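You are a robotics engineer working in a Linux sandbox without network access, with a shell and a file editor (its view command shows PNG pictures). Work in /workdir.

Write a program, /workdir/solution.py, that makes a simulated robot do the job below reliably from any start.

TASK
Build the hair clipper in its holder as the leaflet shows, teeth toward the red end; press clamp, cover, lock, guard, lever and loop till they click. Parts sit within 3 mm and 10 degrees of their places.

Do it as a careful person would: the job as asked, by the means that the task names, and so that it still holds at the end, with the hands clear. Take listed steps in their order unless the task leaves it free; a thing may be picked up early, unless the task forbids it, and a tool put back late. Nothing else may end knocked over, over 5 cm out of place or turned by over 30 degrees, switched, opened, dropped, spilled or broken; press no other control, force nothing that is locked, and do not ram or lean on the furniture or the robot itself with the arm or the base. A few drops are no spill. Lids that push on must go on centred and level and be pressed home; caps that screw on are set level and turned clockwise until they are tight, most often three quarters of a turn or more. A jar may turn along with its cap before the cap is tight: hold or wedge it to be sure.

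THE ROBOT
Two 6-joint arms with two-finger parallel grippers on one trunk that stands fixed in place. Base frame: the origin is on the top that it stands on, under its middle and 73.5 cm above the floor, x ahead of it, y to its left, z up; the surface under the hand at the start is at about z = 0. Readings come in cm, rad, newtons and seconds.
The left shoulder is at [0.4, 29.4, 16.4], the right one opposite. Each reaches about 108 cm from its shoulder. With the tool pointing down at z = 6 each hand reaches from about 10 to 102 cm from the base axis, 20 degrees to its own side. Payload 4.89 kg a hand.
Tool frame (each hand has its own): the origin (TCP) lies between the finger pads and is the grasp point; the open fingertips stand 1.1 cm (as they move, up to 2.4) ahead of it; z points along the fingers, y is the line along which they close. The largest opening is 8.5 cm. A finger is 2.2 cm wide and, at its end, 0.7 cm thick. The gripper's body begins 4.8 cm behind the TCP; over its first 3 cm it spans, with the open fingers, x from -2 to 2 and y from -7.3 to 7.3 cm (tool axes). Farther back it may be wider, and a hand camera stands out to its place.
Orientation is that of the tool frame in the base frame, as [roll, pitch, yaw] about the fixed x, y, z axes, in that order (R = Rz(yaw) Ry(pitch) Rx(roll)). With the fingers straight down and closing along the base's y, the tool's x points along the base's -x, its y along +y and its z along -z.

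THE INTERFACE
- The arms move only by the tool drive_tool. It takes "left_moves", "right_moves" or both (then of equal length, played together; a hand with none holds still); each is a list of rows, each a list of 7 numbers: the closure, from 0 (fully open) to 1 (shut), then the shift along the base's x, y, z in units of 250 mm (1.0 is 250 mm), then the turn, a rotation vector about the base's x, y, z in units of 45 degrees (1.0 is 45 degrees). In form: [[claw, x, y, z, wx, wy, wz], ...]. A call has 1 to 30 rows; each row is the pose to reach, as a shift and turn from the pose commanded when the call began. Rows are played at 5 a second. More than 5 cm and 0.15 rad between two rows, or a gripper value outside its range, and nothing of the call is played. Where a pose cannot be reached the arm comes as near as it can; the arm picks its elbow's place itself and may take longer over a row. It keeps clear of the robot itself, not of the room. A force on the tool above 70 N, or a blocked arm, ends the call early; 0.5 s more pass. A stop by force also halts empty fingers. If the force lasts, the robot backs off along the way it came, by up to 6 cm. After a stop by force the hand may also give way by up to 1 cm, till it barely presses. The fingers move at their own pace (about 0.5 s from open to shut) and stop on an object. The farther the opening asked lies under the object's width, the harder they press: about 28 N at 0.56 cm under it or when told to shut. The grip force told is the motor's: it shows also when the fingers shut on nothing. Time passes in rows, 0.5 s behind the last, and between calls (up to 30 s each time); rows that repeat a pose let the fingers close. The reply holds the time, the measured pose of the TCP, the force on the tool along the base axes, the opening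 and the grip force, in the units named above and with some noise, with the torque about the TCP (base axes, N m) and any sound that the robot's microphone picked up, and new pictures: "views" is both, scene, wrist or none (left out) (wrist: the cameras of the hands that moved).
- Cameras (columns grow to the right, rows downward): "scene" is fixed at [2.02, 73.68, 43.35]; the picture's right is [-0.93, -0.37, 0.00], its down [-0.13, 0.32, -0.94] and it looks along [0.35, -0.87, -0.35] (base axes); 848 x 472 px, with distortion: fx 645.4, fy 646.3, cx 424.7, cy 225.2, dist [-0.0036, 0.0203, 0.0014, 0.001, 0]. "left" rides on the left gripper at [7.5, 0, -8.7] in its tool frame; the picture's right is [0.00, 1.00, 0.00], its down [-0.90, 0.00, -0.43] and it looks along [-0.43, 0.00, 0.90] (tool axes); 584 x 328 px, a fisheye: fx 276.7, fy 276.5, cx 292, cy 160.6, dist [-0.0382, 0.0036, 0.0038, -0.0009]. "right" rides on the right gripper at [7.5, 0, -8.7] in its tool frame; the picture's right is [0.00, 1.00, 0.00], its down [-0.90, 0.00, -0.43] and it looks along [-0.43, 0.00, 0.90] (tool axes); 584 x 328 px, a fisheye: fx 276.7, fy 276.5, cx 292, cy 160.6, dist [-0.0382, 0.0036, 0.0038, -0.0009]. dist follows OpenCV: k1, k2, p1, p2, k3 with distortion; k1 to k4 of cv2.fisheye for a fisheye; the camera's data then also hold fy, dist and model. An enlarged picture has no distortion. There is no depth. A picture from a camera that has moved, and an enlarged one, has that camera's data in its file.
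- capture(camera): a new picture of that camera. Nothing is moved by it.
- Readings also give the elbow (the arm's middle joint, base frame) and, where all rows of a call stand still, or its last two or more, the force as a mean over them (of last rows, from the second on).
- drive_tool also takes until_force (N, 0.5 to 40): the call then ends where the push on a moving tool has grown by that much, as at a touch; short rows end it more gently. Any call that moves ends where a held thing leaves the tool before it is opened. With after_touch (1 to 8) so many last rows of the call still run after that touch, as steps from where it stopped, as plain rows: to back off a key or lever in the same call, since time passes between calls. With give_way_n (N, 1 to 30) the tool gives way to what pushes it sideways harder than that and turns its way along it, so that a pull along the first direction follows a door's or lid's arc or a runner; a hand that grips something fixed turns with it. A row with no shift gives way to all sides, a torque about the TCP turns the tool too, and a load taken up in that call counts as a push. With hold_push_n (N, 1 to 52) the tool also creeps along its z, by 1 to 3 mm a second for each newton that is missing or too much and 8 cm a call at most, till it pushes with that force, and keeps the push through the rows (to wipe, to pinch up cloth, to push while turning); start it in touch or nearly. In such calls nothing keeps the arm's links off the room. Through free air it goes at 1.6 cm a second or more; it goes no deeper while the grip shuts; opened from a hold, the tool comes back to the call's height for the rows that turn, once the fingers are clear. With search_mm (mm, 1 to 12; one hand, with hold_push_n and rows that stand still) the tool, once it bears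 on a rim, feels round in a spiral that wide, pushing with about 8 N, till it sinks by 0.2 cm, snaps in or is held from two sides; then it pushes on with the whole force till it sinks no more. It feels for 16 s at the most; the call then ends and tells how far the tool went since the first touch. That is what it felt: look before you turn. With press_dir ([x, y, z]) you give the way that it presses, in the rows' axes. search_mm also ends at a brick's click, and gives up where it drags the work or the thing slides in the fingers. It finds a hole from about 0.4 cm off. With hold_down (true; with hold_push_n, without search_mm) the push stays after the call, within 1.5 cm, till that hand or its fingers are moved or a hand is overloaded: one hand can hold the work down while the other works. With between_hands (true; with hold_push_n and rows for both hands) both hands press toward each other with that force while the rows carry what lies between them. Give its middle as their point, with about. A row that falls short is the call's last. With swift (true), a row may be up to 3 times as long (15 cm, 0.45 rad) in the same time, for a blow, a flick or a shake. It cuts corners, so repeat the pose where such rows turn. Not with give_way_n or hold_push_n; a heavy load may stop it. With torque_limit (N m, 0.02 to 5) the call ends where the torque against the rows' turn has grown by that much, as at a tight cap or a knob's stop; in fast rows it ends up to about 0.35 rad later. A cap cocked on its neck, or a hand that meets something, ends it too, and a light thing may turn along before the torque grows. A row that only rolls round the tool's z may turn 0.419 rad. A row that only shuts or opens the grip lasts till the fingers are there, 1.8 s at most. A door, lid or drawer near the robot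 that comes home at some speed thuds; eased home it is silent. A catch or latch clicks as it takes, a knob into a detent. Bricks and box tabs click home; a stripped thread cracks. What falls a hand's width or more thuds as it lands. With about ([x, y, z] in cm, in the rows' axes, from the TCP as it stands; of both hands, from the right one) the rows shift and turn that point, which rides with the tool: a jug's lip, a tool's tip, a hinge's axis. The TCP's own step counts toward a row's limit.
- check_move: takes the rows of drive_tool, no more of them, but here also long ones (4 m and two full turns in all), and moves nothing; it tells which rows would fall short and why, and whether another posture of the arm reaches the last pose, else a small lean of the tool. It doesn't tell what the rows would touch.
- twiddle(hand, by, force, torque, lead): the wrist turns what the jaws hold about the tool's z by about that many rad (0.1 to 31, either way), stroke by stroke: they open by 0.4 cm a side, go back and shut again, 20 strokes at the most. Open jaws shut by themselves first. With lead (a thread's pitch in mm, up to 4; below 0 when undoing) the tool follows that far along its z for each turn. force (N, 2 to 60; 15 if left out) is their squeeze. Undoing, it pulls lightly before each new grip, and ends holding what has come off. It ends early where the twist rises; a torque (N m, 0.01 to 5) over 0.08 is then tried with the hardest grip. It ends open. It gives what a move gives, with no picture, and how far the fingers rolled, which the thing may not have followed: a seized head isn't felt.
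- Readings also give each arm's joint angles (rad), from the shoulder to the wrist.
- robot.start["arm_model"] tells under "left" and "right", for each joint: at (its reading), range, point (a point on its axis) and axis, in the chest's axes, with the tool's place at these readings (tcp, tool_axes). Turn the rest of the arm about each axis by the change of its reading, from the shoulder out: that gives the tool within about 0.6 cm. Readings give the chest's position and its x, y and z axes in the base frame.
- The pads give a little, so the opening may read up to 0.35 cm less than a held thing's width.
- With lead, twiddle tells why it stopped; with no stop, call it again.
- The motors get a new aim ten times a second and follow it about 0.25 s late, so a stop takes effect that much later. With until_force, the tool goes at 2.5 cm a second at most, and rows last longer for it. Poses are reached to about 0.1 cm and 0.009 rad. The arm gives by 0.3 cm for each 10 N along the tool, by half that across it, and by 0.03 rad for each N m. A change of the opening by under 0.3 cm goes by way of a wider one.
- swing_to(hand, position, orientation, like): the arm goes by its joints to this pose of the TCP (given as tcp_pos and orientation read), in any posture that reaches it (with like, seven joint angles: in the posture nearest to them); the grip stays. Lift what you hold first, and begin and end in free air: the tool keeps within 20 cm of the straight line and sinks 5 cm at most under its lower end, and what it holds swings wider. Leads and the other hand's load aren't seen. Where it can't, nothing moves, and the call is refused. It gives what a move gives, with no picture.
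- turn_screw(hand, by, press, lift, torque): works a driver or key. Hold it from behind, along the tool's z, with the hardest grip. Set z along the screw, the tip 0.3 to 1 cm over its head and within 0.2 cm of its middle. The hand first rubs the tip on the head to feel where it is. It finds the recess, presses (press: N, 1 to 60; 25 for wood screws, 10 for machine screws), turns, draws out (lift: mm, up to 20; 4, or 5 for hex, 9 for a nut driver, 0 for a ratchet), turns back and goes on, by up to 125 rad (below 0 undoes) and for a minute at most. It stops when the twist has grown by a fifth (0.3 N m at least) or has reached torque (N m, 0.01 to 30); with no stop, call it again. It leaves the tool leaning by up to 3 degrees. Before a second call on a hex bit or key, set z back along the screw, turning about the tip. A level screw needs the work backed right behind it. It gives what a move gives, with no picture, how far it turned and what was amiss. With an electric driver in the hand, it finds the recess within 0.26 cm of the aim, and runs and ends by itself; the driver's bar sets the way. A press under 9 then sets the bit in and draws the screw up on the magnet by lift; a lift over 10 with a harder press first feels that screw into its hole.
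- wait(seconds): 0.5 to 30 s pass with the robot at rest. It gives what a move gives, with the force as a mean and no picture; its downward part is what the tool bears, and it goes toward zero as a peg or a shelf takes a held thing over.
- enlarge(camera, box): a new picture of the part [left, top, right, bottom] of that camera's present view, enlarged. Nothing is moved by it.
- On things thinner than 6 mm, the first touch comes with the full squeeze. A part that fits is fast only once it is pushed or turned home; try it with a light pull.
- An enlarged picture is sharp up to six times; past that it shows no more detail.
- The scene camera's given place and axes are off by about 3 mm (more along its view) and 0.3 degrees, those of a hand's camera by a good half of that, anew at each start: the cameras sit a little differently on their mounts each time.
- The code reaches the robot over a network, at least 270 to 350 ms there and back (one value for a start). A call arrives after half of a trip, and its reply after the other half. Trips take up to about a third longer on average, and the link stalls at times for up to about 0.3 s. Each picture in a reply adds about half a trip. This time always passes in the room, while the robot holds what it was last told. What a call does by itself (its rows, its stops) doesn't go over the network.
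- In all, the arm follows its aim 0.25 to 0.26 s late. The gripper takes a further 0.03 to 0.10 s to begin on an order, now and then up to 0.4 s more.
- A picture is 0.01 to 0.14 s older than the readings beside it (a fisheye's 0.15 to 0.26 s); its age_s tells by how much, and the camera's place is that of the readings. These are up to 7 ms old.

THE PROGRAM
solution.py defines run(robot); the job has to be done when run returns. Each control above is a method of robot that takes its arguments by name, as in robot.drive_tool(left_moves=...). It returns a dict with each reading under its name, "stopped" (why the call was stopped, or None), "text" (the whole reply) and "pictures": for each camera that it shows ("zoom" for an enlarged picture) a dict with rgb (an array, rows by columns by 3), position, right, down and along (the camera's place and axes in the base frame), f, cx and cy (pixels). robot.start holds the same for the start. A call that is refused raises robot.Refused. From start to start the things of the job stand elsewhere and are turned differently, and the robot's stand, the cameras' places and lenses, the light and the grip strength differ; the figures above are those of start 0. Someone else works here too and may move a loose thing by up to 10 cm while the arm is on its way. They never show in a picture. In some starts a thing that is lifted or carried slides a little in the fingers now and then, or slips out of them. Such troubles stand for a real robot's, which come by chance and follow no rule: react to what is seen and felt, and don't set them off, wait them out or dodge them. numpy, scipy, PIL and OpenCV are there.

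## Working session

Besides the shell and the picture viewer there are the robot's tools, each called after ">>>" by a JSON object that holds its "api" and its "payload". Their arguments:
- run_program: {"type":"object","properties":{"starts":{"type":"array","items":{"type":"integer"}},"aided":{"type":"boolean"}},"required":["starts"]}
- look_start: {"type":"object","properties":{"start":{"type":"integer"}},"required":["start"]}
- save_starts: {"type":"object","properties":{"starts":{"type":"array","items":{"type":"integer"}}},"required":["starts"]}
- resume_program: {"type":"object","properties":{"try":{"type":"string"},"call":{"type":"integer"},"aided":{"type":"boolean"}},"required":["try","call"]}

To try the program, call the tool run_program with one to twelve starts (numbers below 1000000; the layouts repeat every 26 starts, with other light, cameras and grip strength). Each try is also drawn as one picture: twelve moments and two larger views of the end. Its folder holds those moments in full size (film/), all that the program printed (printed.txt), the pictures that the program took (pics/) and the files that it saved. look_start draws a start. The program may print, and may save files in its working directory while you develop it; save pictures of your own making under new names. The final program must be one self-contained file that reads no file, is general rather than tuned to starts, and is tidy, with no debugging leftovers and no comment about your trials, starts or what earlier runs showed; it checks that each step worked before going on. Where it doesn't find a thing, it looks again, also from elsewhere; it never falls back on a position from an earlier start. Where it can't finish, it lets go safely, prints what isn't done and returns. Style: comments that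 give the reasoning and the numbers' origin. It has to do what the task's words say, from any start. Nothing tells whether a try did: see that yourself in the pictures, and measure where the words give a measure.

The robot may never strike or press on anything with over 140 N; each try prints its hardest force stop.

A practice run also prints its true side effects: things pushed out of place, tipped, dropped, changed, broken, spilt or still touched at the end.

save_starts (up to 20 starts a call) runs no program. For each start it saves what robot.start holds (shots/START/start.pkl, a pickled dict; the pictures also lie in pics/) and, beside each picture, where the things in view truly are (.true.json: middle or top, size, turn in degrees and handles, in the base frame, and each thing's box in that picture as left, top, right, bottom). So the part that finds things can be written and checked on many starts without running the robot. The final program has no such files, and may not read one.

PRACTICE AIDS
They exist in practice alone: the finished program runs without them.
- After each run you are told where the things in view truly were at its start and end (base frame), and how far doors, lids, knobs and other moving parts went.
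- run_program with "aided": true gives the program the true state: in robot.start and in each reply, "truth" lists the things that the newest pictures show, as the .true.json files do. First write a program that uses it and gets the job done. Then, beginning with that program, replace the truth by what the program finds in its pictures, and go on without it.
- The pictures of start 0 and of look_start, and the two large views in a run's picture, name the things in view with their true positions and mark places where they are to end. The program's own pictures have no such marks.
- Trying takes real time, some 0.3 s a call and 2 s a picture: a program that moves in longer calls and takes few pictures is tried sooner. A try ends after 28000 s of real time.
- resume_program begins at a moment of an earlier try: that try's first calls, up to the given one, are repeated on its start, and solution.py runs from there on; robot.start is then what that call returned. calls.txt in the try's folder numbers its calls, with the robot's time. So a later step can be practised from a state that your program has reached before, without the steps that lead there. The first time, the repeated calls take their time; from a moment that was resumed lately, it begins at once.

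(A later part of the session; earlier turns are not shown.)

```bash
cd /workdir && cat src/30_vision.py src/40_arm.py
```

```text
# ---------------------------------------------------------------- seeing

class View:
    """A picture and the pose of its camera (x right, y down, z along)."""

    def __init__(self, picture, camera):
        self.rgb = np.ascontiguousarray(picture["rgb"])
        self.camera = camera
        self.size = np.array(self.rgb.shape[1::-1])
        self.focal = np.array([picture["f"], picture.get("fy", picture["f"])], float)
        self.centre = np.array([picture["cx"], picture["cy"]], float)
        self.fisheye = np.array(picture["dist"][:4], float) if picture.get("model") == "fisheye" else None
        self.smooth = cv2.GaussianBlur(self.rgb.astype(np.float32), (0, 0), 0.9)

    def project(self, points):
        P = (np.asarray(points, float) - self.camera[:3, 3]) @ self.camera[:3, :3]
        if self.fisheye is None:
            return self.centre + self.focal * P[..., :2] / np.maximum(P[..., 2:], 1e-3)
        radius = np.linalg.norm(P[..., :2], axis=-1, keepdims=True) + 1e-12
        angle = np.arctan2(radius, P[..., 2:])
        return self.centre + self.focal * P[..., :2] / radius * self.bent(angle)

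    def bent(self, angle):
        return angle * np.polyval(np.r_[self.fisheye[::-1], 1], angle ** 2)

    def meet(self, pixels, z):
        """Where the rays of these pixels meet the level z."""
        q = (np.asarray(pixels, float) - self.centre) / self.focal
        if self.fisheye is not None:
            radius = np.linalg.norm(q, axis=-1, keepdims=True) + 1e-12
            angles = np.linspace(0, 1.45, 200)
            q = q / radius * np.tan(np.interp(radius, self.bent(angles), angles))
        ray = np.concatenate([q, np.ones_like(q[..., :1])], -1) @ self.camera[:3, :3].T
        return self.camera[:3, 3] + ray * (z - self.camera[2, 3]) / ray[..., 2:]

    def scale(self, point):
        """Pixels per cm at this point."""
        return np.linalg.norm(self.project(point + 0.01 * self.camera[:3, 1]) - self.project(point)) * 100

    def inside(self, pixels, margin=3):
        return ((pixels >= margin) & (pixels < self.size - margin - 1)).all(-1)

    def sample(self, pixels):
        Q = np.asarray(pixels, np.float32)
        return cv2.remap(self.smooth, Q[..., 0], Q[..., 1], cv2.INTER_LINEAR, borderMode=cv2.BORDER_REPLICATE)

    def edges_of(self, shape, T, hiders=()):
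        """The shape's edge points in sight (own frame), their pixels, and the edges' normals in the picture."""
        eye = apply(inv(T), self.camera[:3, 3])
        points, facing = shape.facing(eye)
        seen = np.flatnonzero(facing)
        seen = seen[~shape.hides(points[seen], eye)]
        for other, place in hiders:
            back = inv(place)
            seen = seen[~other.hides(apply(back @ T, points[seen]), apply(back, self.camera[:3, 3]))]
        pixels = self.project(apply(T, points[seen]))
        along = self.project(apply(T, points[seen] + 0.01 * shape.tangents[seen])) - pixels
        return points[seen], pixels, unit(np.c_[-along[:, 1], along[:, 0]])

    def nearest_edges(self, pixels, normals, reach):
        """For each pixel: how far along its normal the likeliest edge lies, and how clear that is (0 to 1)."""
        steps = np.arange(-np.ceil(reach) - 1, np.ceil(reach) + 1.01, 0.5)
        line = pixels[:, None] + normals[:, None] * steps[:, None]
        along = np.c_[normals[:, 1], -normals[:, 0]][:, None]
        before, middle, after = (self.sample(line + d * along) for d in (-1.5, 0, 1.5))
        profile = (before + middle + after) / 3
        across = np.linalg.norm(profile[:, 2:] - profile[:, :-2], axis=2)
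        # A true edge changes across the line and not along it.
        clear = np.maximum(0, across - 0.5 * np.linalg.norm(after - before, axis=2)[:, 1:-1])[:, 1:-1]
        peak = (across[:, 1:-1] >= across[:, :-2]) & (across[:, 1:-1] > across[:, 2:])
        merit = peak * clear ** 0.7 * np.exp(-(steps[2:-2] / reach) ** 2)
        rows, best = np.arange(len(pixels)), merit.argmax(1)
        a, b, c = (across[rows, best + k] for k in range(3))
        offset = steps[best + 2] + 0.25 * np.clip((a - c) / np.minimum(a - 2 * b + c, -1e-6), -1, 1)
        strength = (clear * peak)[rows, best] ** 2
        return offset, strength / (strength + FAINT ** 2)


FAINT = 4.0         # grey levels per pixel: an edge this faint counts half; the cameras' grain stays under it
EDGE_ERROR = 0.06   # cm: what one edge point is worth, given that its neighbours share the model's error


def matches(view, shape, T, reach, hiders):
    """Edge points (own frame), where the picture has them, their normals and weights; reach in cm."""
    points, pixels, normals = view.edges_of(shape, T, hiders)
    keep = view.inside(pixels)
    points, pixels, normals = points[keep], pixels[keep], normals[keep]
    if not len(points):
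        return points, pixels, normals, np.zeros(0)
    offset, weight = view.nearest_edges(pixels, normals, max(2.0, reach * view.scale(apply(T, points.mean(0)))))
    return points, pixels + normals * offset[:, None], normals, weight


def settle(misfit, weight, v, spread, tolerance):
    """Robust Gauss-Newton steps on misfit(v) (cm), with v held near zero by its spread."""
    free = np.flatnonzero(spread)
    for _ in range(4):
        r = misfit(v)
        J = np.array([(misfit(v + 1e-4 * np.eye(len(v))[k]) - r) / 1e-4 for k in free]).T
        w = weight / (1 + (r / tolerance) ** 2) / EDGE_ERROR ** 2
        v = v.copy()
        v[free] -= np.linalg.solve(J.T @ (J * w[:, None]) + np.diag(spread[free] ** -2.0),
                                   J.T @ (w * r) + v[free] / spread[free] ** 2)
    return v


def fit(view, shape, start, spread, hiders=(), about=None, reaches=(0.2, 0.12, 0.07, 0.05)):
    """Lays the shape's edges on the picture's. spread: how far it may shift (cm) and turn (rad) in the frame
    about. Gives the pose and the share of the edges that were found there."""
    about = start if about is None else about
    spread, rest, v = np.array(spread, float), inv(about) @ start, np.zeros(6)
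    for reach in reaches:
        T = about @ twist(v) @ rest
        points, pixels, normals, weight = matches(view, shape, T, reach, hiders)
        if len(points) < 8:
            return start, 0.0
        scale = view.scale(apply(T, points.mean(0)))

        def misfit(u):
            return ((view.project(apply(about @ twist(u) @ rest, points)) - pixels) * normals).sum(1) / scale
        v = settle(misfit, weight, v, spread, max(0.3 * reach, 0.6 / scale))
    return about @ twist(v) @ rest, float(np.mean(weight * np.exp(-(misfit(v) / max(0.035, 1 / scale)) ** 2)))


def scan(view, shape, poses, radius, grain, hiders=(), keep=3):
    """Tries each pose at every level shift up to radius, in steps of grain (cm); gives the best (merit, pose)."""
    middle = apply(poses[0], shape.middle)
    scale = view.scale(middle)
    shrink = min(1.0, 1 / (grain * scale))
    span, half = int(np.ceil(radius * scale * shrink)), int((radius + 1.3 * shape.reach) * scale * shrink) + 4
    small = cv2.resize(view.rgb, None, fx=shrink, fy=shrink, interpolation=cv2.INTER_AREA)
    origin = np.round(view.project(middle) * shrink) - half
    small = cv2.warpAffine(small, np.c_[np.eye(2), -origin], (2 * half + 1,) * 2, borderMode=cv2.BORDER_REPLICATE)
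    gy, gx = np.gradient(cv2.GaussianBlur(small.astype(np.float32), (0, 0), 0.6), axis=(0, 1))
    xx, xy, yy = (gx * gx).sum(2), (gx * gy).sum(2), (gy * gy).sum(2)
    # For twelve ways: how much more the colour changes that way than at right angles to it.
    maps = np.array([(xx - yy) * np.cos(a) + 2 * xy * np.sin(a) for a in np.arange(12) * np.pi / 6], np.float32)
    maps = np.maximum(maps / (xx + yy + (1.5 * FAINT) ** 2), -0.2)
    in_picture = view.inside((np.dstack(np.indices(xx.shape)[::-1]) + origin) / shrink, 0)
    windows = np.lib.stride_tricks.sliding_window_view(maps * in_picture, (2 * span + 1,) * 2, (1, 2))
    found = []
    for T in poses:
        _, pixels, normals = view.edges_of(shape, T, hiders)
        if len(pixels) < 8:
            continue
        every = 1 + len(pixels) // 250
        corner = np.round((pixels[::every] + 0.5) * shrink - 0.5 - origin).astype(int) - span
        corner = np.clip(corner, 0, 2 * (half - span))
        way = np.round(np.arctan2(normals[::every, 1], normals[::every, 0]) * 12 / np.pi).astype(int) % 12
        merit = windows[way, corner[:, 1], corner[:, 0]].mean(0)
        row, column = np.unravel_index(merit.argmax(), merit.shape)
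        middle = apply(T, shape.middle)
        shift = view.meet(view.project(middle) + np.array([column - span, row - span]) / shrink, middle[2]) - middle
        found.append((float(merit.max()), pose(*shift) @ T))
    best = []
    for merit, T in sorted(found, key=lambda f: -f[0]):
        if len(best) < keep and all(apart(shape, T, other) > 4 * grain for _, other in best):
            best.append((merit, T))
    return best


def apart(shape, A, B):
    """How far the shape's farthest point moves between two poses."""
    return np.linalg.norm(apply(A, shape.hull) - apply(B, shape.hull), axis=1).max()


def placings(view, shape, near, radius, turns, hiders=(), keep=3):
    """The upright shape's best fits within radius of the pose near, turned about its middle by one of the turns."""
    own, pixel = pose(*shape.middle[:2]), 1 / view.scale(apply(near, shape.middle))
    grain, fits = max(0.06, shape.reach / 30, radius / 40, pixel), []
    for _, T in scan(view, shape, [near @ own @ pose(yaw=a) @ inv(own) for a in turns], radius, grain, hiders, keep):
        if grain > max(0.1, pixel):
            closer = [T @ own @ pose(yaw=a) @ inv(own) for a in np.arange(-3, 3.1, 0.75)]
            T = (scan(view, shape, closer, 2 * grain, 0.08, hiders, 1) or [(0, T)])[0][1]
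        fits.append(fit(view, shape, T, [0.3, 0.3, 0, 0, 0, 0.1], hiders))
    return fits


def place_of(view, shape, near, radius, turns, hiders=()):
    return max(placings(view, shape, near, radius, turns, hiders), key=lambda f: f[1], default=(near, 0.0))
# ---------------------------------------------------------------- one arm

UPRIGHT = np.diag([-1.0, 1, -1, 1])     # between the tool's frame and the hand's
CAMERA_LEAN = np.radians(25.42)
CAMERA = np.array([[0, np.cos(CAMERA_LEAN), np.sin(CAMERA_LEAN), -7.5], [1, 0, 0, 0],
                   [0, np.sin(CAMERA_LEAN), -np.cos(CAMERA_LEAN), 8.73], [0, 0, 0, 1]])     # as built, hand's frame
OPEN = 8.5
WRIST_OFFSET = 13.4     # the tool stands this far beside the plane of the arm (arm_model)
HAND_BALLS = 14
WRIST_RANGE = 172.0     # the last joint's range is 175 degrees


def tip_depth(width):
    """How far the fingertips lie under the TCP: each rides on a 5.75 cm link, 1.1 cm deep when open."""
    return np.sqrt(5.749 ** 2 - (width / 2 - 0.55) ** 2) - 3.3


class Stopped(Exception):
    """A move through what should have been free air did not get to its end."""


class Arm:
    """Moves one hand and takes its camera's pictures."""

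    def __init__(self, robot, name):
        self.robot, self.name = robot, name
        self.side = 1 if name == "left" else -1
        self.base = np.array(robot.start["arm_model"][name]["point"][0][:2], float)
        self.heard = ""
        self.read(robot.start)
        self.aim = self.pose.copy()
        self.opening = OPEN
        self.lens = robot.start["pictures"][name]
        # The pictures' places differ from the tool's readings by a constant shift; the readings are used.
        self.shift = np.array(self.lens["position"]) - (self.pose @ CAMERA)[:3, 3]
        self.mount = np.eye(4)      # how the camera really sits, from where it should

    def read(self, reply):
        self.reply = reply
        self.heard += " ".join(line for line in reply["text"].splitlines() if line.startswith("heard"))
        tool = np.eye(4)
        tool[:3, :3] = Rotation.from_euler("xyz", reply[self.name + "_orientation"]).as_matrix()
        tool[:3, 3] = reply[self.name + "_tcp_pos"]
        self.pose = tool @ UPRIGHT
        self.width = reply[self.name + "_width"]
        self.force = np.array(reply.get(self.name + "_mean force", reply[self.name + "_wrist_force"]), float)
        self.joints = np.array(reply[self.name + "_joint angles"], float)

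    def heading(self, T):
        """The way that the arm's plane points when the hand is at T."""
        dx, dy = T[:2, 3] - self.base
        return np.degrees(np.arctan2(dy, dx) + self.side * np.arcsin(min(1, WRIST_OFFSET / np.hypot(dx, dy))))

    def wrist(self, T):
        return wrap(yaw_of(T) - self.heading(T))

    def balls(self, T, opening):
        """Hand and arm at T as balls (x, y, z, radius), the hand's first; None where the arm can't reach."""
        hand = [(0, 0, z, 4.3) for z in (9, 13, 17, 21, 25)] + [(-8.2, 0, 9.5, 3.3)]
        for side in (1, -1):
            hand += [(0, side * (opening / 2 + 0.3), z, 1.2) for z in (-1.2, 0.5)]
            hand += [(0, side * (opening / 2 + 1.5), 2.8, 2.0), (0, side * (4.2 + 0.12 * opening), 6.2, 2.3)]
        hand = np.array(hand, float)
        hand[:, :3] = apply(T, hand[:, :3])
        # Link lengths are those of arm_model: 24.2 and 10 to the wrist, forearm 39.2, upper arm 42.5.
        head = apply(T, [0, 0, 24.2])
        plane = pose(*self.base, 16.4, self.heading(pose(*head)))
        x, _, z = apply(inv(plane), head) - [10, 0, 0]
        span = np.hypot(x, z)
        if not 15 < span < 80.5:
            return None
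        rise = np.arctan2(z, x) + np.arccos((span ** 2 + 42.5 ** 2 - 39.2 ** 2) / (2 * span * 42.5))
        ex, ez, y = 42.5 * np.cos(rise), 42.5 * np.sin(rise), -self.side * WRIST_OFFSET
        joints = np.array([(x + 10, y, z, 4.5), (x, y, z, 5), (x, 0, z, 4.5), (ex, 0, ez, 5.5), (ex, y, ez, 6.5),
                           (0, y, 0, 6.5), (0, 0, 0, 7), (0, 0, -14, 7)])
        links = np.vstack([np.linspace(a, b, 2 + int(np.linalg.norm(b - a) / 5)) for a, b in zip(joints, joints[1:])])
        links[:, :3] = apply(plane, links[:, :3])
        return np.vstack([hand, links])

    def line(self, A, B, step=4.0):
        """Poses from A to B, eased at both ends; the wrist turns the way that its stops allow."""
        leans = [untwist(pose(yaw=-yaw_of(T)) @ T)[3:] for T in (A, B)]

        def at(f):
            T = pose(*(A[:3, 3] + f * (B[:3, 3] - A[:3, 3])))
            yaw = self.heading(T) + self.wrist(A) + f * (self.wrist(B) - self.wrist(A))
            return T @ pose(yaw=yaw) @ twist(np.r_[0, 0, 0, leans[0] + f * (leans[1] - leans[0])])
        marks = np.linspace(0, 1, 25)
        gaps = np.array([untwist(inv(at(a)) @ at(b)) for a, b in zip(marks, marks[1:])])
        # A row may be 5 cm and 0.15 rad long.
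        cost = np.r_[0, np.cumsum(np.maximum(np.linalg.norm(gaps[:, :3], axis=1) / step,
                                             np.linalg.norm(gaps[:, 3:], axis=1) / 0.13) + 1e-9)]
        pace = np.ones(int(np.ceil(cost[-1])))
        if len(pace) > 1:
            pace = np.r_[0.4, pace, 0.4]
        return [at(f) for f in np.interp(np.cumsum(pace) / pace.sum() * cost[-1], cost, marks)]

    def rows(self, poses):
        return [[float(x) for x in (1 - self.opening / OPEN, *(T[:3, 3] - self.aim[:3, 3]) / 25,
                                    *untwist(T @ inv(self.aim))[3:] / (np.pi / 4))] for T in poses]

    def play(self, poses, **options):
        """Drives through the poses; gives why that was stopped, or None."""
        for first in range(0, len(poses), 30):
            part = poses[first:first + 30]
            self.read(self.robot.drive_tool(**{self.name + "_moves": self.rows(part)}, **options))
            self.aim = part[-1]
            if self.reply["stopped"]:
                self.aim = self.pose.copy()
                return self.reply["stopped"]
        return None

    def go(self, *goals, step=4.0):
        """Through free air by way of these poses."""
        poses = [self.aim]
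        for goal in goals:
            poses += self.line(poses[-1], goal, step)
        why = self.play(poses[1:] + poses[-1:])
        if why or np.linalg.norm(self.pose[:3, 3] - goals[-1][:3, 3]) > 1.0:
            self.aim = self.pose.copy()
            raise Stopped(f"the {self.name} hand did not get where it should: {why}")

    def trim(self, goal, tolerance=0.04, tries=8):
        """The joints stick and land up to 0.1 cm off, but the readings are exact: correct until they agree."""
        for _ in range(tries):
            error = goal[:3, 3] - self.pose[:3, 3]
            if np.linalg.norm(error[:2]) < tolerance and abs(error[2]) < 2 * tolerance:
                return
            aim = self.aim.copy()
            aim[:3, 3] += 0.8 * error
            self.play([aim])

    def fingers(self, opening):
        self.opening = float(np.clip(opening, 0, OPEN))
        self.play([self.aim] * 2)

    def can_reach(self, goal):
        rows = self.rows(self.line(self.aim, goal))
        return "fall short" not in self.robot.check_move(**{self.name + "_moves": rows})["text"]

    def advance(self, way, force, step=0.15):
        """Moves by way (base axes) until the push has grown by force; tells whether it has. The stop comes
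        0.25 s late, which with rows of 0.15 cm is 0.19 cm or 6 N."""
        count = int(np.ceil(np.linalg.norm(way) / step))
        return self.play([pose(*(np.array(way) * k / count)) @ self.aim for k in range(1, count + 1)],
                         until_force=force) is not None

    def feel_round(self):
        """Lets a thing that bears on a rim find its way in."""
        self.play([self.aim] * 3, hold_push_n=8, search_mm=2)
        self.aim = self.pose.copy()

    def hider(self):
        return hand_shape(self.width), self.pose

    def view_of(self, picture):
        camera = np.eye(4)
        U, _, V = np.linalg.svd(np.c_[picture["right"], picture["down"], picture["along"]])
        camera[:3, :3], camera[:3, 3] = U @ V, np.array(picture["position"]) - self.shift
        return View(picture, camera @ self.mount)

    def look(self):
        return self.view_of(self.robot.capture(camera=self.name)["pictures"][self.name])

    def look_at(self, point, radius):
        """An enlarged picture of what lies within radius of the point."""
        whole = View(self.lens, self.pose @ CAMERA @ self.mount)
        half = np.clip(radius * whole.scale(point), 45, whole.size[1] / 2)
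        middle = np.clip(whole.project(point), half, whole.size - half)
        box = [int(x) for x in np.r_[middle - half, middle + half]]
        return self.view_of(self.robot.enlarge(camera=self.name, box=box)["pictures"]["zoom"])
```

```bash
cd /workdir && cat src/50_room.py src/55_find.py src/60_holds.py
```

```text
# ---------------------------------------------------------------- keeping clear

LEAFLET_SECTION = [(-9.65, 0), (9.65, 0), (5.65, 26.5)]     # its stand from the side, (y, z)
LEAFLET_HALF_WIDTH = 21.0
PEDESTAL = np.array([(0, 0, z, 5.0) for z in (2, 6, 10, 14)] + [(-1, 0, z, 3.0) for z in range(18, 60, 5)])
BUILT_HEIGHT = 7.2      # of the holder with the whole clipper in it
CARRY_HEIGHT = 8.5      # of the lowest thing that moves with the hand


def gap_between(balls, others):
    return (np.linalg.norm(balls[:, None, :3] - others[:, :3], axis=2) - balls[:, 3:] - others[:, 3]).min()


def gap_to(balls, T, ends, section):
    """Least gap from balls to a counter-clockwise convex section (y, z), drawn out along x between the ends."""
    p = apply(inv(T), balls[:, :3])
    side = np.roll(section, -1, 0) - np.array(section)
    q = p[:, None, 1:] - section
    foot = np.clip((q * side).sum(2) / (side ** 2).sum(1), 0, 1)[..., None] * side
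    across = np.linalg.norm(q - foot, axis=2).min(1)
    across[(side[:, 0] * q[..., 1] > side[:, 1] * q[..., 0]).all(1)] *= -1
    along = np.maximum(ends[0] - p[:, 0], p[:, 0] - ends[1])
    distance = np.where((across > 0) & (along > 0), np.hypot(across, along), np.maximum(across, along))
    return (distance - balls[:, 3]).min()


def gap_to_box(balls, T, low, high):
    return gap_to(balls, T, (low[0], high[0]),
                  [(low[1], low[2]), (high[1], low[2]), (high[1], high[2]), (low[1], high[2])])


class Room:
    """What a moving arm has to keep clear of; the robot itself guards only against its own body."""

    def __init__(self, arms):
        self.arms = arms
        self.leaflets = []
        # Walls stand just beyond the table's right and front edges; until seen, they are taken to be near.
        self.right, self.front = arms[1].base[1] - 8, 68.0

    def rest_pose(self, arm):
        """High up and turned inward, which swings the shoulder's motor back and out of the other hand's way."""
        return pose(*arm.base, 0, -arm.side * 45) @ pose(26, -arm.side * WRIST_OFFSET, 67)

    def clearance(self, arm, T, opening, load=None, other_at=None):
        """The room to spare (cm) with the hand at T and the other at rest; below zero it must not go there."""
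        balls = arm.balls(T, opening)
        if balls is None or abs(arm.wrist(T)) > WRIST_RANGE:
            return -10.0
        hand, own = balls[:HAND_BALLS], balls[-12:]
        if load is not None:
            balls = np.vstack([balls, np.c_[apply(T, load), np.full(len(load), 0.5)]])
        other = self.arms[arm is self.arms[0]]
        others = other.balls(self.rest_pose(other) if other_at is None else other_at, OPEN)
        # The margins toward the robot's own parts are those at which check_move begins to object.
        gaps = [gap_between(balls, others) - 2.0, gap_between(balls, PEDESTAL), gap_between(hand, own) - 2.0,
                (hand[:6, 2] - hand[:6, 3]).min() - 1.5, (balls[:-4, 1] - balls[:-4, 3]).min() - (self.right - 2),
                self.front + 2 - (balls[:, 0] + balls[:, 3]).max()]
        gaps += [gap_to(balls, leaflet, (-LEAFLET_HALF_WIDTH, LEAFLET_HALF_WIDTH), LEAFLET_SECTION) - 0.7
                 for leaflet in self.leaflets]
        return min(gaps)

    def route(self, arm, goal, load=None):
        """Poses that lead to the goal: back along the fingers, across over everything low, and in again."""
        start, other = arm.aim, self.arms[arm is self.arms[0]]
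        lowest = np.vstack([[(x, y, -2.5) for x in (-1.1, 1.1) for y in (-5, 5)]] + ([] if load is None else [load]))

        def backed_off(T, height):
            return T @ pose(z=max(0, height - apply(T, lowest)[:, 2].min()) / T[2, 2])

        def spare(T):
            return self.clearance(arm, T, arm.opening, load, other.aim)

        def passable(stops, need):
            return all(spare(T) >= need for A, B in zip(stops, stops[1:]) for T in arm.line(A, B, 3.0))
        if np.linalg.norm(np.cross(goal[:3, 3] - start[:3, 3], goal[:3, 2])) < 1.0 and \
                np.linalg.norm(untwist(inv(start) @ goal)[3:]) < 0.2:
            return [goal]
        ways = []
        for height in (CARRY_HEIGHT, 15, 30, 45, 56):
            A, B = backed_off(start, height), backed_off(goal, height)
            ways.append([start, A, B, goal])
            for x, y, wrist in np.ndindex(3, 5, 2):
                via = pose(20 + 10 * x, 12 * y - 24, min(A[2, 3], B[2, 3]))
                ways.append([start, A, via @ pose(yaw=arm.heading(via) + arm.wrist((A, B)[wrist])), B, goal])
        ways.sort(key=lambda way: len(way) + sum(np.linalg.norm((A - B)[:3, 3]) for A, B in zip(way, way[1:])))
        for need in np.minimum([1.0, 0.0, -1.0], min(spare(start), spare(goal)) - np.array([0.3, 0.6, 1.0])):
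            for way in ways:
                if passable(way, need):
                    return way[1:]
        raise Stopped(f"the {arm.name} hand has no free way")
# ---------------------------------------------------------------- finding things on the table

TABLE_BACK = -4.0       # the robot stands at the table's back edge
LEFT_END = 62.0         # of the part of the table that is searched
REST_HEIGHT = 1.4       # the thin parts lie on a ribbed rest
# The parts' mean colours against the table's, as tones_of gives them.
TONES = {"shell": (-.64, -.07, .1), "slider": (-.13, .57, -.51), "board": (-.17, -.28, -.2), "motor": (.23, -.03, 0),
         "battery": (.04, -.38, .5), "clamp": (.42, .07, -.88), "cover": (-.21, -.06, .06), "block": (.67, -.04, .01),
         "gold plate": (.24, .14, -.66), "steel plate": (.56, -.04, .04), "lock": (-.39, .8, -.02),
         "guard": (-.35, -.1, .11), "lever": (.36, -.07, .05), "loop": (-.24, -.61, .06)}


def log_colours(view, points):
    """The logarithm of the colour at each of a two-dimensional array of points, and which of them are in sight."""
    pixels = view.project(points)
    return np.log(view.sample(pixels) + 8), view.inside(pixels)


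def find_leaflets(views):
    """The poses of the leaflets on their stands, by the rim of the bright paper against the dark table."""
    slope = unit(np.r_[0, np.subtract(LEAFLET_SECTION[2], LEAFLET_SECTION[0])])
    foot = np.r_[0, LEAFLET_SECTION[0][0], 0.3]
    rim = [(foot + [x, 0, 0], -slope) for x in np.linspace(-19, 19, 14)]
    # From outside the stand's foot plate ends the bright patch, from inside the sloping sheet does.
    rim += [(foot + [side * LEAFLET_HALF_WIDTH, 0, 0] + way * d, np.array([side, 0, 0]))
            for side in (1, -1) for way in (slope, np.array([0, 1, 0])) for d in (2, 4, 6, 8)]
    points, outward = np.array(rim).transpose(1, 0, 2)

    def merits(places, offset):
        turns = Rotation.from_euler("z", places[:, 2:], degrees=True).as_matrix()
        merit = []
        for view in views:
            (inner, seen), (outer, also) = (log_colours(view, np.einsum("nij,kj->nki", turns, points + d * outward)
                                                        + (places * [1, 1, 0])[:, None]) for d in (-offset, offset))
            merit.append((np.clip((inner - outer).min(2) / 0.4, -1, 1) * (seen & also)).mean(1))
        return np.max(merit, axis=0)
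    places = np.mgrid[40:72:1.5, -40:95:1.5, -105:-74:3.0].reshape(3, -1).T      # a leaflet faces the robot
    merit, found = merits(places, 1.3), []
    while len(found) < 2 and merit.max() > 0.3:
        near = places[merit.argmax()] + np.mgrid[-1.8:1.9:0.3, -1.8:1.9:0.3, -4:4.1:0.8].reshape(3, -1).T
        x, y, yaw = near[(merits(near, 0.4) + merits(near, 0.8)).argmax()]
        found.append(pose(x, y, 0, yaw))
        merit[np.abs(places[:, 1] - y) < 2 * LEAFLET_HALF_WIDTH] = 0
    return found


def find_right_edge(view, base):
    """Where the table ends beyond the arm's base: the first line along which its colour steps."""
    ys = np.arange(base[1] - 6.5, base[1] - 28, -0.25)
    colours, _ = log_colours(view, np.array([[(x, y, 0) for x in np.arange(18, 50.0)] for y in ys]))
    steps = np.median(np.linalg.norm(colours[4:] - colours[:-4], axis=2), axis=1)
    return ys[2 + np.argmax(steps > min(0.1, 0.5 * steps.max()))]


def find_holder(view, shape):
    """The holder is the one wooden thing that is over 6 cm wide; its x points to the red end."""
    grid = np.mgrid[12:50:0.25, -40:40:0.25, 2:3].reshape(3, 152, 320).transpose(1, 2, 0)
    colours, seen = log_colours(view, grid)
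    warmth = colours[..., 0] - colours[..., 2]
    wood = ((warmth > np.median(warmth) + 0.25) & seen).astype(np.uint8)
    wood = cv2.morphologyEx(cv2.morphologyEx(wood, cv2.MORPH_CLOSE, np.ones((3, 3))), cv2.MORPH_OPEN,
                            cv2.getStructuringElement(cv2.MORPH_ELLIPSE, (25, 25)))
    count, labels = cv2.connectedComponents(wood)
    T, quality = max((place_of(view, shape, pose(*grid[labels == label].mean(0)[:2]), 3, np.arange(0, 360, 2.0))
                      for label in range(1, count)), key=lambda f: f[1], default=(None, 0))
    if quality < 0.2:
        return None
    ends = [T, T @ pose(yaw=180)]
    tops = [apply(end, [(x, y, 3.86) for x in (7.3, 7.9, 8.5) for y in (-0.8, 0, 0.8)]) for end in ends]
    colours, _ = log_colours(view, np.array(tops))
    return ends[(colours[..., 0] - colours[..., 1]).max(1).argmax()]


def free_table(view, room, balls, solids):
    """Which pixels show the table or what lies loose on it. balls: the arms. solids: (corners, pose)."""
    pixels = np.dstack(np.meshgrid(*(np.arange(n) for n in view.size)))
    x, y, _ = view.meet(pixels, 0).transpose(2, 0, 1)
    free = ((x > TABLE_BACK) & (x < room.front) & (y > room.right + 1) & (y < LEFT_END + 4)).astype(np.uint8)
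    cube = np.array(list(np.ndindex(3, 3, 3))) - 1.0
    hulls = [ball[:3] + ball[3] * unit(cube) for ball in balls] + [apply(T, corners) for corners, T in solids]
    for hull in hulls:
        if ((hull - view.camera[:3, 3]) @ view.camera[:3, 2]).min() > 1:
            cv2.fillConvexPoly(free, cv2.convexHull(view.project(hull).astype(np.int32)), 0)
    return cv2.erode(free, np.ones((9, 9))) > 0


def spots(view, free):
    """The outlines (pixels) of what stands out from the table by its sharp edges."""
    slope = np.linalg.norm(np.concatenate(np.gradient(np.log(view.smooth + 8), axis=(0, 1)), axis=2), axis=2)
    edges = ((slope > max(0.05, 4 * np.median(slope[free]))) & free).astype(np.uint8)
    edges = cv2.morphologyEx(edges, cv2.MORPH_CLOSE, np.ones((5, 5)))
    return [outline[:, 0] for outline in cv2.findContours(edges, cv2.RETR_EXTERNAL, cv2.CHAIN_APPROX_SIMPLE)[0]]


def tones_of(view, free):
    """Each pixel's colour against the table's, which takes out the light's: as brightness, redness and blueness."""
    colours = np.log(view.smooth + 8)
    red, green, blue = (colours - np.median(colours[free], axis=0)).transpose(2, 0, 1)
    return np.dstack([green, red - green, blue - green])


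def off_tone(part, tone):
    """How unlike the part's a tone is, in units of what lamps and cameras do to it."""
    usual = np.array(TONES[part.name])
    return np.linalg.norm((tone - usual) / np.r_[0.22, 0.05 + 0.2 * np.abs(usual[1:]).max() * np.ones(2)], axis=-1)


def merit_of(view, tones, part, T, quality):
    """How well a fit explains the picture: the share of edges found, less for a wrong colour or what is cut off."""
    pixels = view.project(apply(T, part.shape.inner))
    seen = view.inside(pixels)
    if seen.mean() < 0.5:
        return 0.0
    column, row = pixels[seen].astype(int).T
    return quality * seen.mean() * np.exp(-(off_tone(part, tones[row, column].mean(0)) / 4) ** 2)


def sightings(view, free, parts):
    """The ways to explain a spot on the table by one of the parts, as (merit, part, pose)."""
    tones, found = tones_of(view, free), []
    scale = view.scale(view.meet(view.size / 2, 0))
    blurred = {part: cv2.blur(tones, (1 + int(0.6 * part.size[0] * scale),) * 2) for part in parts}
    for outline in spots(view, free):
        middle, sides, _ = cv2.minAreaRect(view.meet(outline, 0.8)[:, :2].astype(np.float32))
        rows, columns = np.nonzero(cv2.fillPoly(np.zeros(free.shape, np.uint8), [outline], 1))
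        for part in parts:
            if (np.sort(sides) < 0.7 * part.size).any():
                continue
            off = off_tone(part, blurred[part][rows, columns])
            if off.min() > 3:
                continue
            length = part.size[1]
            # Shadows make a spot about 2 cm larger than its part; a still larger one holds several things.
            near, radius = middle, abs(max(sides) - length) / 2 + 0.5
            if radius > 2.3 + length / 4:
                near, radius = view.meet([columns[off.argmin()], rows[off.argmin()]], 1)[:2], length / 2 + 0.5
            start = pose(*(near - part.shape.middle[:2]), REST_HEIGHT * part.on_rest)
            turns = np.arange(0, 360 / part.fold, 4 if length > 6 else 9)
            found += [(merit_of(view, tones, part, T, quality), part, T)
                      for T, quality in placings(view, part.shape, start, radius, turns, keep=2)]
    return found


def share_out(found, lying):
    """Adds to lying (part: pose) each part's best sighting that no better one has claimed."""
    for merit, part, T in sorted(found, key=lambda f: -f[0]):
        middle = np.r_[apply(T, part.shape.middle), 0][None]
        if merit > 0.25 and part not in lying and \
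                all(gap_to_box(middle, U, other.low - [0, 0, 3], other.high + [0, 0, 3]) > 0.3 for other, U in lying.items()):
            lying[part] = T
# ---------------------------------------------------------------- choosing a hold

SPARE_OPENING = 1.2     # the fingers come down this much wider than the part
LOOK_HEIGHT = 10.0      # over the grip: from there the camera has the part near the middle of its picture


class Hold:
    """A way to take a part. turn: by how much it is taken as turned, where that looks the same. Only the
    part's own grip, upright, is direct: with any other it is first moved to a better spot."""

    def __init__(self, part, arm, turn, crosswise, flip, lean):
        self.part, self.arm, self.turn, self.lean = part, arm, pose(yaw=turn), lean
        tips, self.width = part.cross if crosswise else part.grip
        self.tips = tips @ pose(yaw=flip)
        self.key = (arm.name, crosswise, (turn + flip) % 360, lean)
        self.direct = not crosswise and not lean
        # Unflipped, the camera looks from the tail, with most of the shell in sight.
        self.cost = (flip > 0) if self.direct else 20 + crosswise + abs(lean) / 5

    def grip(self, place):
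        """The hand in the frame of the part at place, with the fingertips' lower corners clear of the table."""
        lean = np.radians(self.lean)
        lift = max(0, 0.03 + 1.1 * abs(np.sin(lean)) - place[2, 3] - self.tips[2, 3])
        return self.tips @ twist([0, 0, lift, 0, lean, 0]) @ pose(z=tip_depth(self.width))

    def hand(self, place):
        return place @ self.turn @ self.grip(place)


def holds_of(part, arms):
    return [Hold(part, arm, 360 * k // part.fold, crosswise, flip, lean)
            for arm in arms for k in range(part.fold) for crosswise in (False, True) for flip in (0, 180)
            for lean in (0, 15, -15, 30, -30, 45, -45)]


def trouble_with(hold, place, room, boxes, seat):
    """What counts against a hold, from 0 up; infinite where the arm can't do it. boxes: what stands around."""
    arm, hand, opening = hold.arm, hold.hand(place), hold.width + SPARE_OPENING
    spare = min(room.clearance(arm, hand @ pose(z=z), opening) for z in (0, 5, LOOK_HEIGHT))
    if hold.direct:
        spare = min(spare, room.clearance(arm, seat @ hold.grip(place), opening))
    balls = arm.balls(hand, opening)
    if spare < 0:
        return np.inf
    crowded = min((gap_to_box(balls[:HAND_BALLS], *box) for box in boxes), default=1.0)
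    return 2 * max(0, 2 - spare) + 60 * max(0, 0.3 - crowded)


def best_hold(holds, place, room, boxes, seat, arm_at_work):
    best, least = None, np.inf
    for cost, _, hold in sorted((hold.cost + 2 * (hold.arm is not arm_at_work), k, hold) for k, hold in enumerate(holds)):
        if cost < least:
            cost += trouble_with(hold, place, room, boxes, seat)
            if cost < least:
                best, least = hold, cost
    return best
```

```bash
cd /workdir && cat src/80_job.py
```

```text
# ---------------------------------------------------------------- the job

ALL_ROUND = np.arange(0, 360, 4.0)
SQUEEZE = 0.8           # the fingers are asked this far under the part's width, for their full force
GIVE = 0.03             # cm by which the arm gives for each newton
FOUND = 0.42            # the least share of a part's edges that counts as seeing it
LEAFLET_CORNERS = np.array([(x, y, z) for x in (-LEAFLET_HALF_WIDTH, LEAFLET_HALF_WIDTH) for y, z in LEAFLET_SECTION])


class Failed(Exception):
    """A step did not work."""


def camera_over(point, yaw, distance):
    """The upright hand's pose that has the point in the middle of its camera's picture."""
    camera = pose(yaw=yaw) @ CAMERA
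    return pose(*(point - camera[:3, 2] * distance - camera[:3, 3]), yaw)


class Job:
    def __init__(self, robot):
        self.robot = robot
        self.arms = [Arm(robot, "left"), Arm(robot, "right")]
        self.room = Room(self.arms)
        self.parts = leaflet_steps()
        self.holder = holder_shape()
        self.holder_at = None
        self.shell_in_holder = SHELL_IN_HOLDER
        self.built = []
        self.lying = {}     # where the parts on the table were last seen
        self.lost_at = {}   # where a part that is missing was last known to be

    def seat_of(self, part):
        return self.holder_at @ self.shell_in_holder @ part.seat

    def travel(self, goal, load=None):
        self.arm.go(*self.room.route(self.arm, goal, load), step=4.0 if load is None else 3.0)

    def use(self, arm):
        """One arm works while the other rests."""
        if arm is not self.arm:
            self.travel(self.room.rest_pose(self.arm))
            self.arm = arm

    # ------------------------------------------------------------ looking round

    def survey(self):
        """Each arm in turn looks over its half of the table and learns how its camera sits."""
        for arm in self.arms:
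            arm.go(pose(z=max(0, 34 - arm.pose[2, 3])) @ arm.pose)      # well over the leaflets, 26.5 cm high
        wide, found = [], []
        for arm in self.arms[::-1]:
            self.use(arm)
            for x, y in ((30, 25), (26, 8), (34, 15)):
                self.travel(pose(x, y * arm.side, 50))
                wide.append(arm.look())
                self.room.leaflets = find_leaflets(wide)
                if self.holder_at is None:
                    self.holder_at = find_holder(wide[-1], self.holder)
                if self.room.leaflets and self.holder_at is not None:
                    break
            else:
                raise Failed("the holder or the leaflet is not to be seen")
            self.room.right = find_right_edge(wide[0], self.arms[1].base)
            self.room.front = apply(self.room.leaflets[0], LEAFLET_CORNERS)[:, 0].max()
            found += self.sweep(self.parts)
            self.calibrate()
        share_out(found, self.lying)

    def sweep(self, parts):
        """Sightings on this arm's half of the table: from outside and from inside, to see round the arm's base."""
        side, found = self.arm.side, []
        for hand, y in ((pose(25, 8 * side, 50, 90 * side), 14), (pose(34, 42.2 * side + 3.7, 50, -90 * side), 34)):
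            self.travel(hand)
            for x in (15, 48):
                found += self.sight(np.array([x, y * side, 0.0]), 22, parts)
        return found

    def sight(self, point, radius, parts):
        view = self.arm.look_at(point, radius)
        balls = np.vstack([arm.balls(arm.pose, arm.opening)[6:] for arm in self.arms] + [PEDESTAL])
        solids = [(LEAFLET_CORNERS, T) for T in self.room.leaflets] + [(self.holder.hull, self.holder_at)]
        return sightings(view, free_table(view, self.room, balls, solids), parts)

    def search(self, part):
        """Looks round where the part was last known to be, and then over the whole table."""
        self.arm.opening = OPEN
        if part in self.lost_at:
            x, y = self.lost_at.pop(part)
            over = [pose(x + dx, y, 34, yaw) for dx in (0, -6) for yaw in (0, 45, -45, 90, -90)]
            self.travel(max(over, key=lambda T: min(1, self.room.clearance(self.arm, T, OPEN))))
            share_out([s for s in self.sight(np.array([x, y, 0]), 15, [part]) if s[0] > 0.4], self.lying)
        if part not in self.lying:
            found = []
            for arm in sorted(self.arms, key=lambda arm: arm is not self.arm):
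                self.use(arm)
                found += self.sweep(self.parts[len(self.built):])
            self.lying = {}
            share_out(found, self.lying)
        if part not in self.lying:
            raise Failed("it is nowhere to be seen")

    def calibrate(self):
        """Finds how the camera sits on its mount, and the holder's exact place, from four sides of the holder."""
        arm, views = self.arm, []
        arm.opening = OPEN
        sides = [(camera_over(apply(self.holder_at, [x, 0, 2]), yaw_of(self.holder_at) + turn, distance), x, distance)
                 for x, turn, distance in ((0, 90, 26), (6, 0, 18), (-6, 180, 18), (0, -90, 26))]
        for T, x, distance in sorted(sides, key=lambda side: arm.wrist(side[0]) * arm.side):
            point = apply(self.holder_at, [x, 0, 2])
            options = [camera_over(point, yaw_of(T) + turn, distance + more) for more in (0, 8) for turn in (0, 25, -25)]
            self.travel(max(options, key=lambda T: min(1, self.room.clearance(arm, T, OPEN))))
            view, hiders = arm.look_at(point, distance / 2), [arm.hider()]
            views.append((view, view.camera, hiders, place_of(view, self.holder, self.holder_at, 1.5, (-2, 0, 2), hiders)[0]))
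        # The mount is off by about 0.15 cm and 3 mrad; the holder stands level on the table.
        spread, u = np.array([0.2, 0.2, 0.3, 0.005, 0.005, 0.005, 0.5, 0.5, 0.03, 0, 0, 0.02]), np.zeros(12)
        start = views[0][3]

        def misfit(u):
            misses = []
            for (view, camera, _, _), (points, pixels, normals, _) in zip(views, seen):
                view.camera = camera @ twist(u[:6])
                miss = view.project(apply(start @ twist(u[6:]), points)) - pixels
                misses.append((miss * normals).sum(1) / view.scale(start[:3, 3]))
            return np.concatenate(misses)
        for first, reach, tolerance in ((True, 0.1, 0.2), (False, 0.1, 0.04), (False, 0.08, 0.03)):
            seen = []
            for view, camera, hiders, alone in views:
                view.camera = camera @ twist(u[:6])
                seen.append(matches(view, self.holder, alone if first else start @ twist(u[6:]), reach, hiders))
            u = settle(misfit, np.concatenate([s[3] for s in seen]), u, spread, tolerance)
        arm.mount, self.holder_at = arm.mount @ twist(u[:6]), start @ twist(u[6:])

    # ------------------------------------------------------------ picking up

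    def boxes_around(self, part):
        boxes = [(T, other.low, other.high) for other, T in self.lying.items() if other is not part]
        boxes.append((self.holder_at, (-11.5, -4.5, 0), (11.5, 4.5, 1.2)))
        return boxes + [(self.holder_at, (-11.5, -3.5, 0), (10.5, 3, BUILT_HEIGHT))]

    def choose(self, part, holds):
        hold = best_hold(holds, self.lying[part], self.room, self.boxes_around(part), self.seat_of(part), self.arm)
        if hold is None:
            raise Failed("no hand can get at it")
        return hold

    def pick(self, part):
        """Takes the part from the table; gives the hold and the part's pose in the hand."""
        holds = holds_of(part, self.arms)
        for _ in range(8):
            if part not in self.lying:
                self.search(part)
            hold = self.choose(part, holds)
            self.use(hold.arm)
            arm = self.arm
            arm.opening = min(OPEN, hold.width + 3)
            self.travel(hold.hand(self.lying[part]) @ pose(z=LOOK_HEIGHT))
            if not self.recognise(part):
                continue
            hold = self.choose(part, holds)
            if hold.arm is not arm:
                continue
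            arm.opening = hold.width + SPARE_OPENING
            above = part.high[2] - hold.tips[2, 3] + 0.3
            self.travel(hold.hand(self.lying[part]) @ pose(z=above + 1.2))
            if not arm.can_reach(hold.hand(self.lying[part])):
                holds = [other for other in holds if other.key != hold.key]
                continue
            held = self.grasp(part, hold, above)
            if held is not None:
                return hold, held
        raise Failed("it could not be picked up")

    def recognise(self, part):
        """Looks at where the part was last seen, and notes where it lies now."""
        T = self.lying.pop(part)
        view = self.arm.look_at(apply(T, part.shape.middle), part.shape.reach + 2)
        self.lost_at[part] = apply(T, part.shape.middle)[:2]
        T, quality = max((place_of(view, part.shape, pose(z=level - T[2, 3]) @ T, 2, ALL_ROUND, [self.arm.hider()])
                          for level in {0, REST_HEIGHT * part.on_rest}), key=lambda f: f[1])
        if quality > FOUND:
            self.lying[part] = T
        return quality > FOUND

    def close_view(self, part, T):
        return self.arm.look_at(apply(T, part.shape.middle), min(7, part.shape.reach + 1))

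    def grasp(self, part, hold, above):
        """From just over the part: a last look, down and close. Gives its pose in the hand, or None."""
        arm, T = self.arm, self.lying[part]
        T, quality = fit(self.close_view(part, T), part.shape, T, [0.2, 0.2, 0, 0, 0, 0.05], [arm.hider()])
        if quality < FOUND:
            return None
        hand = hold.hand(T)
        arm.go(hand @ pose(z=above))
        arm.trim(hand @ pose(z=above), 0.07)
        arm.advance(hand[:3, 3] - arm.pose[:3, 3], 5, 0.4)
        if np.linalg.norm(hand[:3, 3] - arm.pose[:3, 3]) > 0.3:
            return None
        arm.trim(hand, 0.06, 4)
        arm.fingers(hold.width - SQUEEZE)
        if not self.holding(hold):
            arm.fingers(hold.width + SPARE_OPENING)
            return None
        del self.lying[part]
        # The pads have centred and squared it; it still lies at its level.
        square = arm.pose @ inv(hold.grip(T))
        square = pose(*square[:2, 3], T[2, 3], yaw_of(square))
        T, _ = fit(self.close_view(part, square), part.shape, square, [0.1, 0.1, 0, 0, 0, 0.02], [arm.hider()])
        return inv(arm.pose) @ T

    def holding(self, hold):
        return abs(self.arm.width - hold.width) < 0.35

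    def in_fingers(self, view, part, held):
        """The part's pose in the hand now, or None: between the pads it can slide, and turn about the closing line."""
        hand, hiders = self.arm.pose, [self.arm.hider()]
        about = hand @ pose(*apply(held, part.shape.middle))
        T, quality = fit(view, part.shape, hand @ held, [0.1, 0.1, 0, 0, 0, 0.02], hiders, about)
        quality += 0.05     # more freedom always fits a little better
        for x, z, pitch in sorted(np.ndindex(3, 3, 3), key=np.count_nonzero):
            start = about @ twist([(0, 0.5, -0.5)[x], 0, -0.5 * z, 0, (0, 0.25, -0.25)[pitch], 0])
            moved, better = fit(view, part.shape, start @ inv(about) @ hand @ held, [0.3, 0.05, 0.3, 0.01, 0.15, 0.01],
                                hiders, start, (0.3, 0.2, 0.12, 0.07, 0.05, 0.05))
            if better > quality:
                T, quality = moved, better
            if quality > 0.68:
                break
        return inv(hand) @ T if quality > FOUND else None

    def move_aside(self, part, hold, held):
        """Sets the part down on a free spot from which its own grip can take it."""
        arm, boxes = self.arm, self.boxes_around(part)
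        direct = [other for other in holds_of(part, self.arms) if other.direct and not other.cost]
        own, now = pose(*part.shape.middle[:2]), arm.pose @ held
        places = [(np.hypot(x - now[0, 3], y - now[1, 3]) + abs(turn) / 30, pose(x, y, 0, yaw_of(now) + turn) @ inv(own))
                  for x in range(14, 46, 3) for y in range(-30, 31, 3) for turn in (0, 45, -45, 90, -90)]
        for _, T in sorted(places, key=lambda place: place[0]):
            balls = np.c_[apply(T, part.box), np.full(len(part.box), 3.0)]
            if all(gap_to_box(balls, *box) > 0 for box in boxes) and \
                    trouble_with(hold, T @ inv(hold.turn), self.room, boxes, self.seat_of(part)) == 0 and \
                    any(trouble_with(other, T, self.room, boxes, self.seat_of(part)) == 0 for other in direct):
                break
        else:
            raise Failed("there is no free spot to take it anew")
        self.travel(pose(z=1.2) @ T @ inv(held), apply(held, part.box))
        arm.advance([0, 0, -1.6], 3)
        arm.fingers(hold.width + SPARE_OPENING)
        self.lying[part] = T

    # ------------------------------------------------------------ building in

    def site(self, view, hiders):
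        """Where this picture has the holder and the shell. Taken from the same picture as the part in the hand,
        what is left of the camera's error drops out between them."""
        shell = self.parts[0]
        hiders = hiders + [(part.shape, self.seat_of(part)) for part in self.built[1:]]
        in_holder = [(shell.shape, self.seat_of(shell))] if self.built else []
        H, _ = fit(view, self.holder, self.holder_at, [0.05, 0.05, 0, 0, 0, 0.003], hiders + in_holder)
        S = H @ self.shell_in_holder
        if self.built:
            S, _ = fit(view, shell.shape, S, [0.05, 0.05, 0, 0, 0, 0.005], hiders)
        return H, S

    def site_view(self, part, point):
        return self.arm.look_at(point, 6.5 if part.shape.reach > 5 else 4.5)

    def seat_seen(self, view, part, hiders):
        _, S = self.site(view, hiders)
        if part.name == "guard":
            # It clips onto the steel plate, which has some play on its pins.
            plate, lock = self.built[-2:]
            T, _ = fit(view, plate.shape, S @ plate.seat, [0.05, 0.1, 0, 0, 0, 0.02], hiders + [(lock.shape, S @ lock.seat)])
            S = T @ inv(plate.seat)
        return S @ part.seat

    def lower(self, part, goal):
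        """Brings the hand down to the goal; tells whether the part is home."""
        arm = self.arm
        arm.heard = ""

        def gap():
            return arm.pose[2, 3] - goal[2, 3] - part.drop

        above = pose(z=part.entry + 0.3) @ goal
        arm.go(above)
        arm.trim(above)
        if part.pivots:
            arm.advance([0, 0, -0.75], 2, 0.06)
            if gap() > part.entry - 0.3:
                return False
        else:
            arm.advance([0, 0, -part.entry - 0.6], 5 if part.clicks else 3)
            if gap() > 0.15 and "snap" not in arm.heard:
                arm.feel_round()
        if not part.clicks:
            return gap() < 0.15
        # At some 24 N the parts begin to slide in the fingers, and the guard levers the lock off.
        for force in (9, 14):
            if "snap" not in arm.heard and gap() > -0.4:
                arm.advance([0, 0, -gap() - 0.2 - GIVE * force], force, 0.1)
        return "snap" in arm.heard

    def insert(self, part, hold, held):
        """Puts the part on its seat and lets go, or else lays it down again; tells whether it is on its seat."""
        arm, hover = self.arm, pose(z=5 if part.pivots else part.entry + 1.5)
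        for _ in range(4):
            self.travel(hover @ self.seat_of(part) @ inv(held), apply(held, part.box))
            view = self.site_view(part, apply(arm.pose @ held, part.shape.middle) - [0, 0, hover[2, 3] / 2.5])
            now = self.in_fingers(view, part, held)
            if now is None:
                break
            held = now
            if self.lower(part, self.seat_seen(view, part, [arm.hider(), (part.shape, arm.pose @ held)]) @ inv(held)):
                arm.fingers(hold.width + 0.6)
                arm.go(pose(z=2) @ arm.aim)
                arm.opening = OPEN
                arm.go(pose(z=2.5) @ arm.aim)
                return True
        self.move_aside(part, hold, held)
        return False

    def seated(self, part):
        """Whether the picture has the part on its seat."""
        arm = self.arm
        view, hiders = self.site_view(part, apply(self.seat_of(part), part.shape.middle)), [arm.hider()]
        self.built.append(part)
        H, S = self.site(view, hiders)
        self.shell_in_holder = inv(H) @ S
        T, quality = fit(view, part.shape, S @ part.seat, [0.15, 0.15, 0, 0.02, 0.02, 0.05], hiders)
        print("  seated", untwist(inv(S @ part.seat) @ T), "%.2f" % quality, "shell", untwist(self.shell_in_holder)[[0, 1, 5]])
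        return True

    def build_in(self, part):
        for _ in range(6):
            hold, held = self.pick(part)
            try:
                if not hold.direct:
                    self.move_aside(part, hold, held)
                elif self.insert(part, hold, held) and self.seated(part):
                    return
            except Stopped:
                if self.holding(hold):
                    raise
                self.lost_at[part] = self.arm.pose[:2, 3]
        raise Failed("it would not go in")

    def run(self):
        try:
            self.survey()
            for part in self.parts[len(self.built):]:
                self.build_in(part)
            self.travel(self.room.rest_pose(self.arm))
        except (Failed, Stopped, self.robot.Refused) as trouble:
            print(f"Stopped: {trouble}. Not built in:", ", ".join(part.name for part in self.parts[len(self.built):]))


def run(robot):
    Job(robot).run()
```

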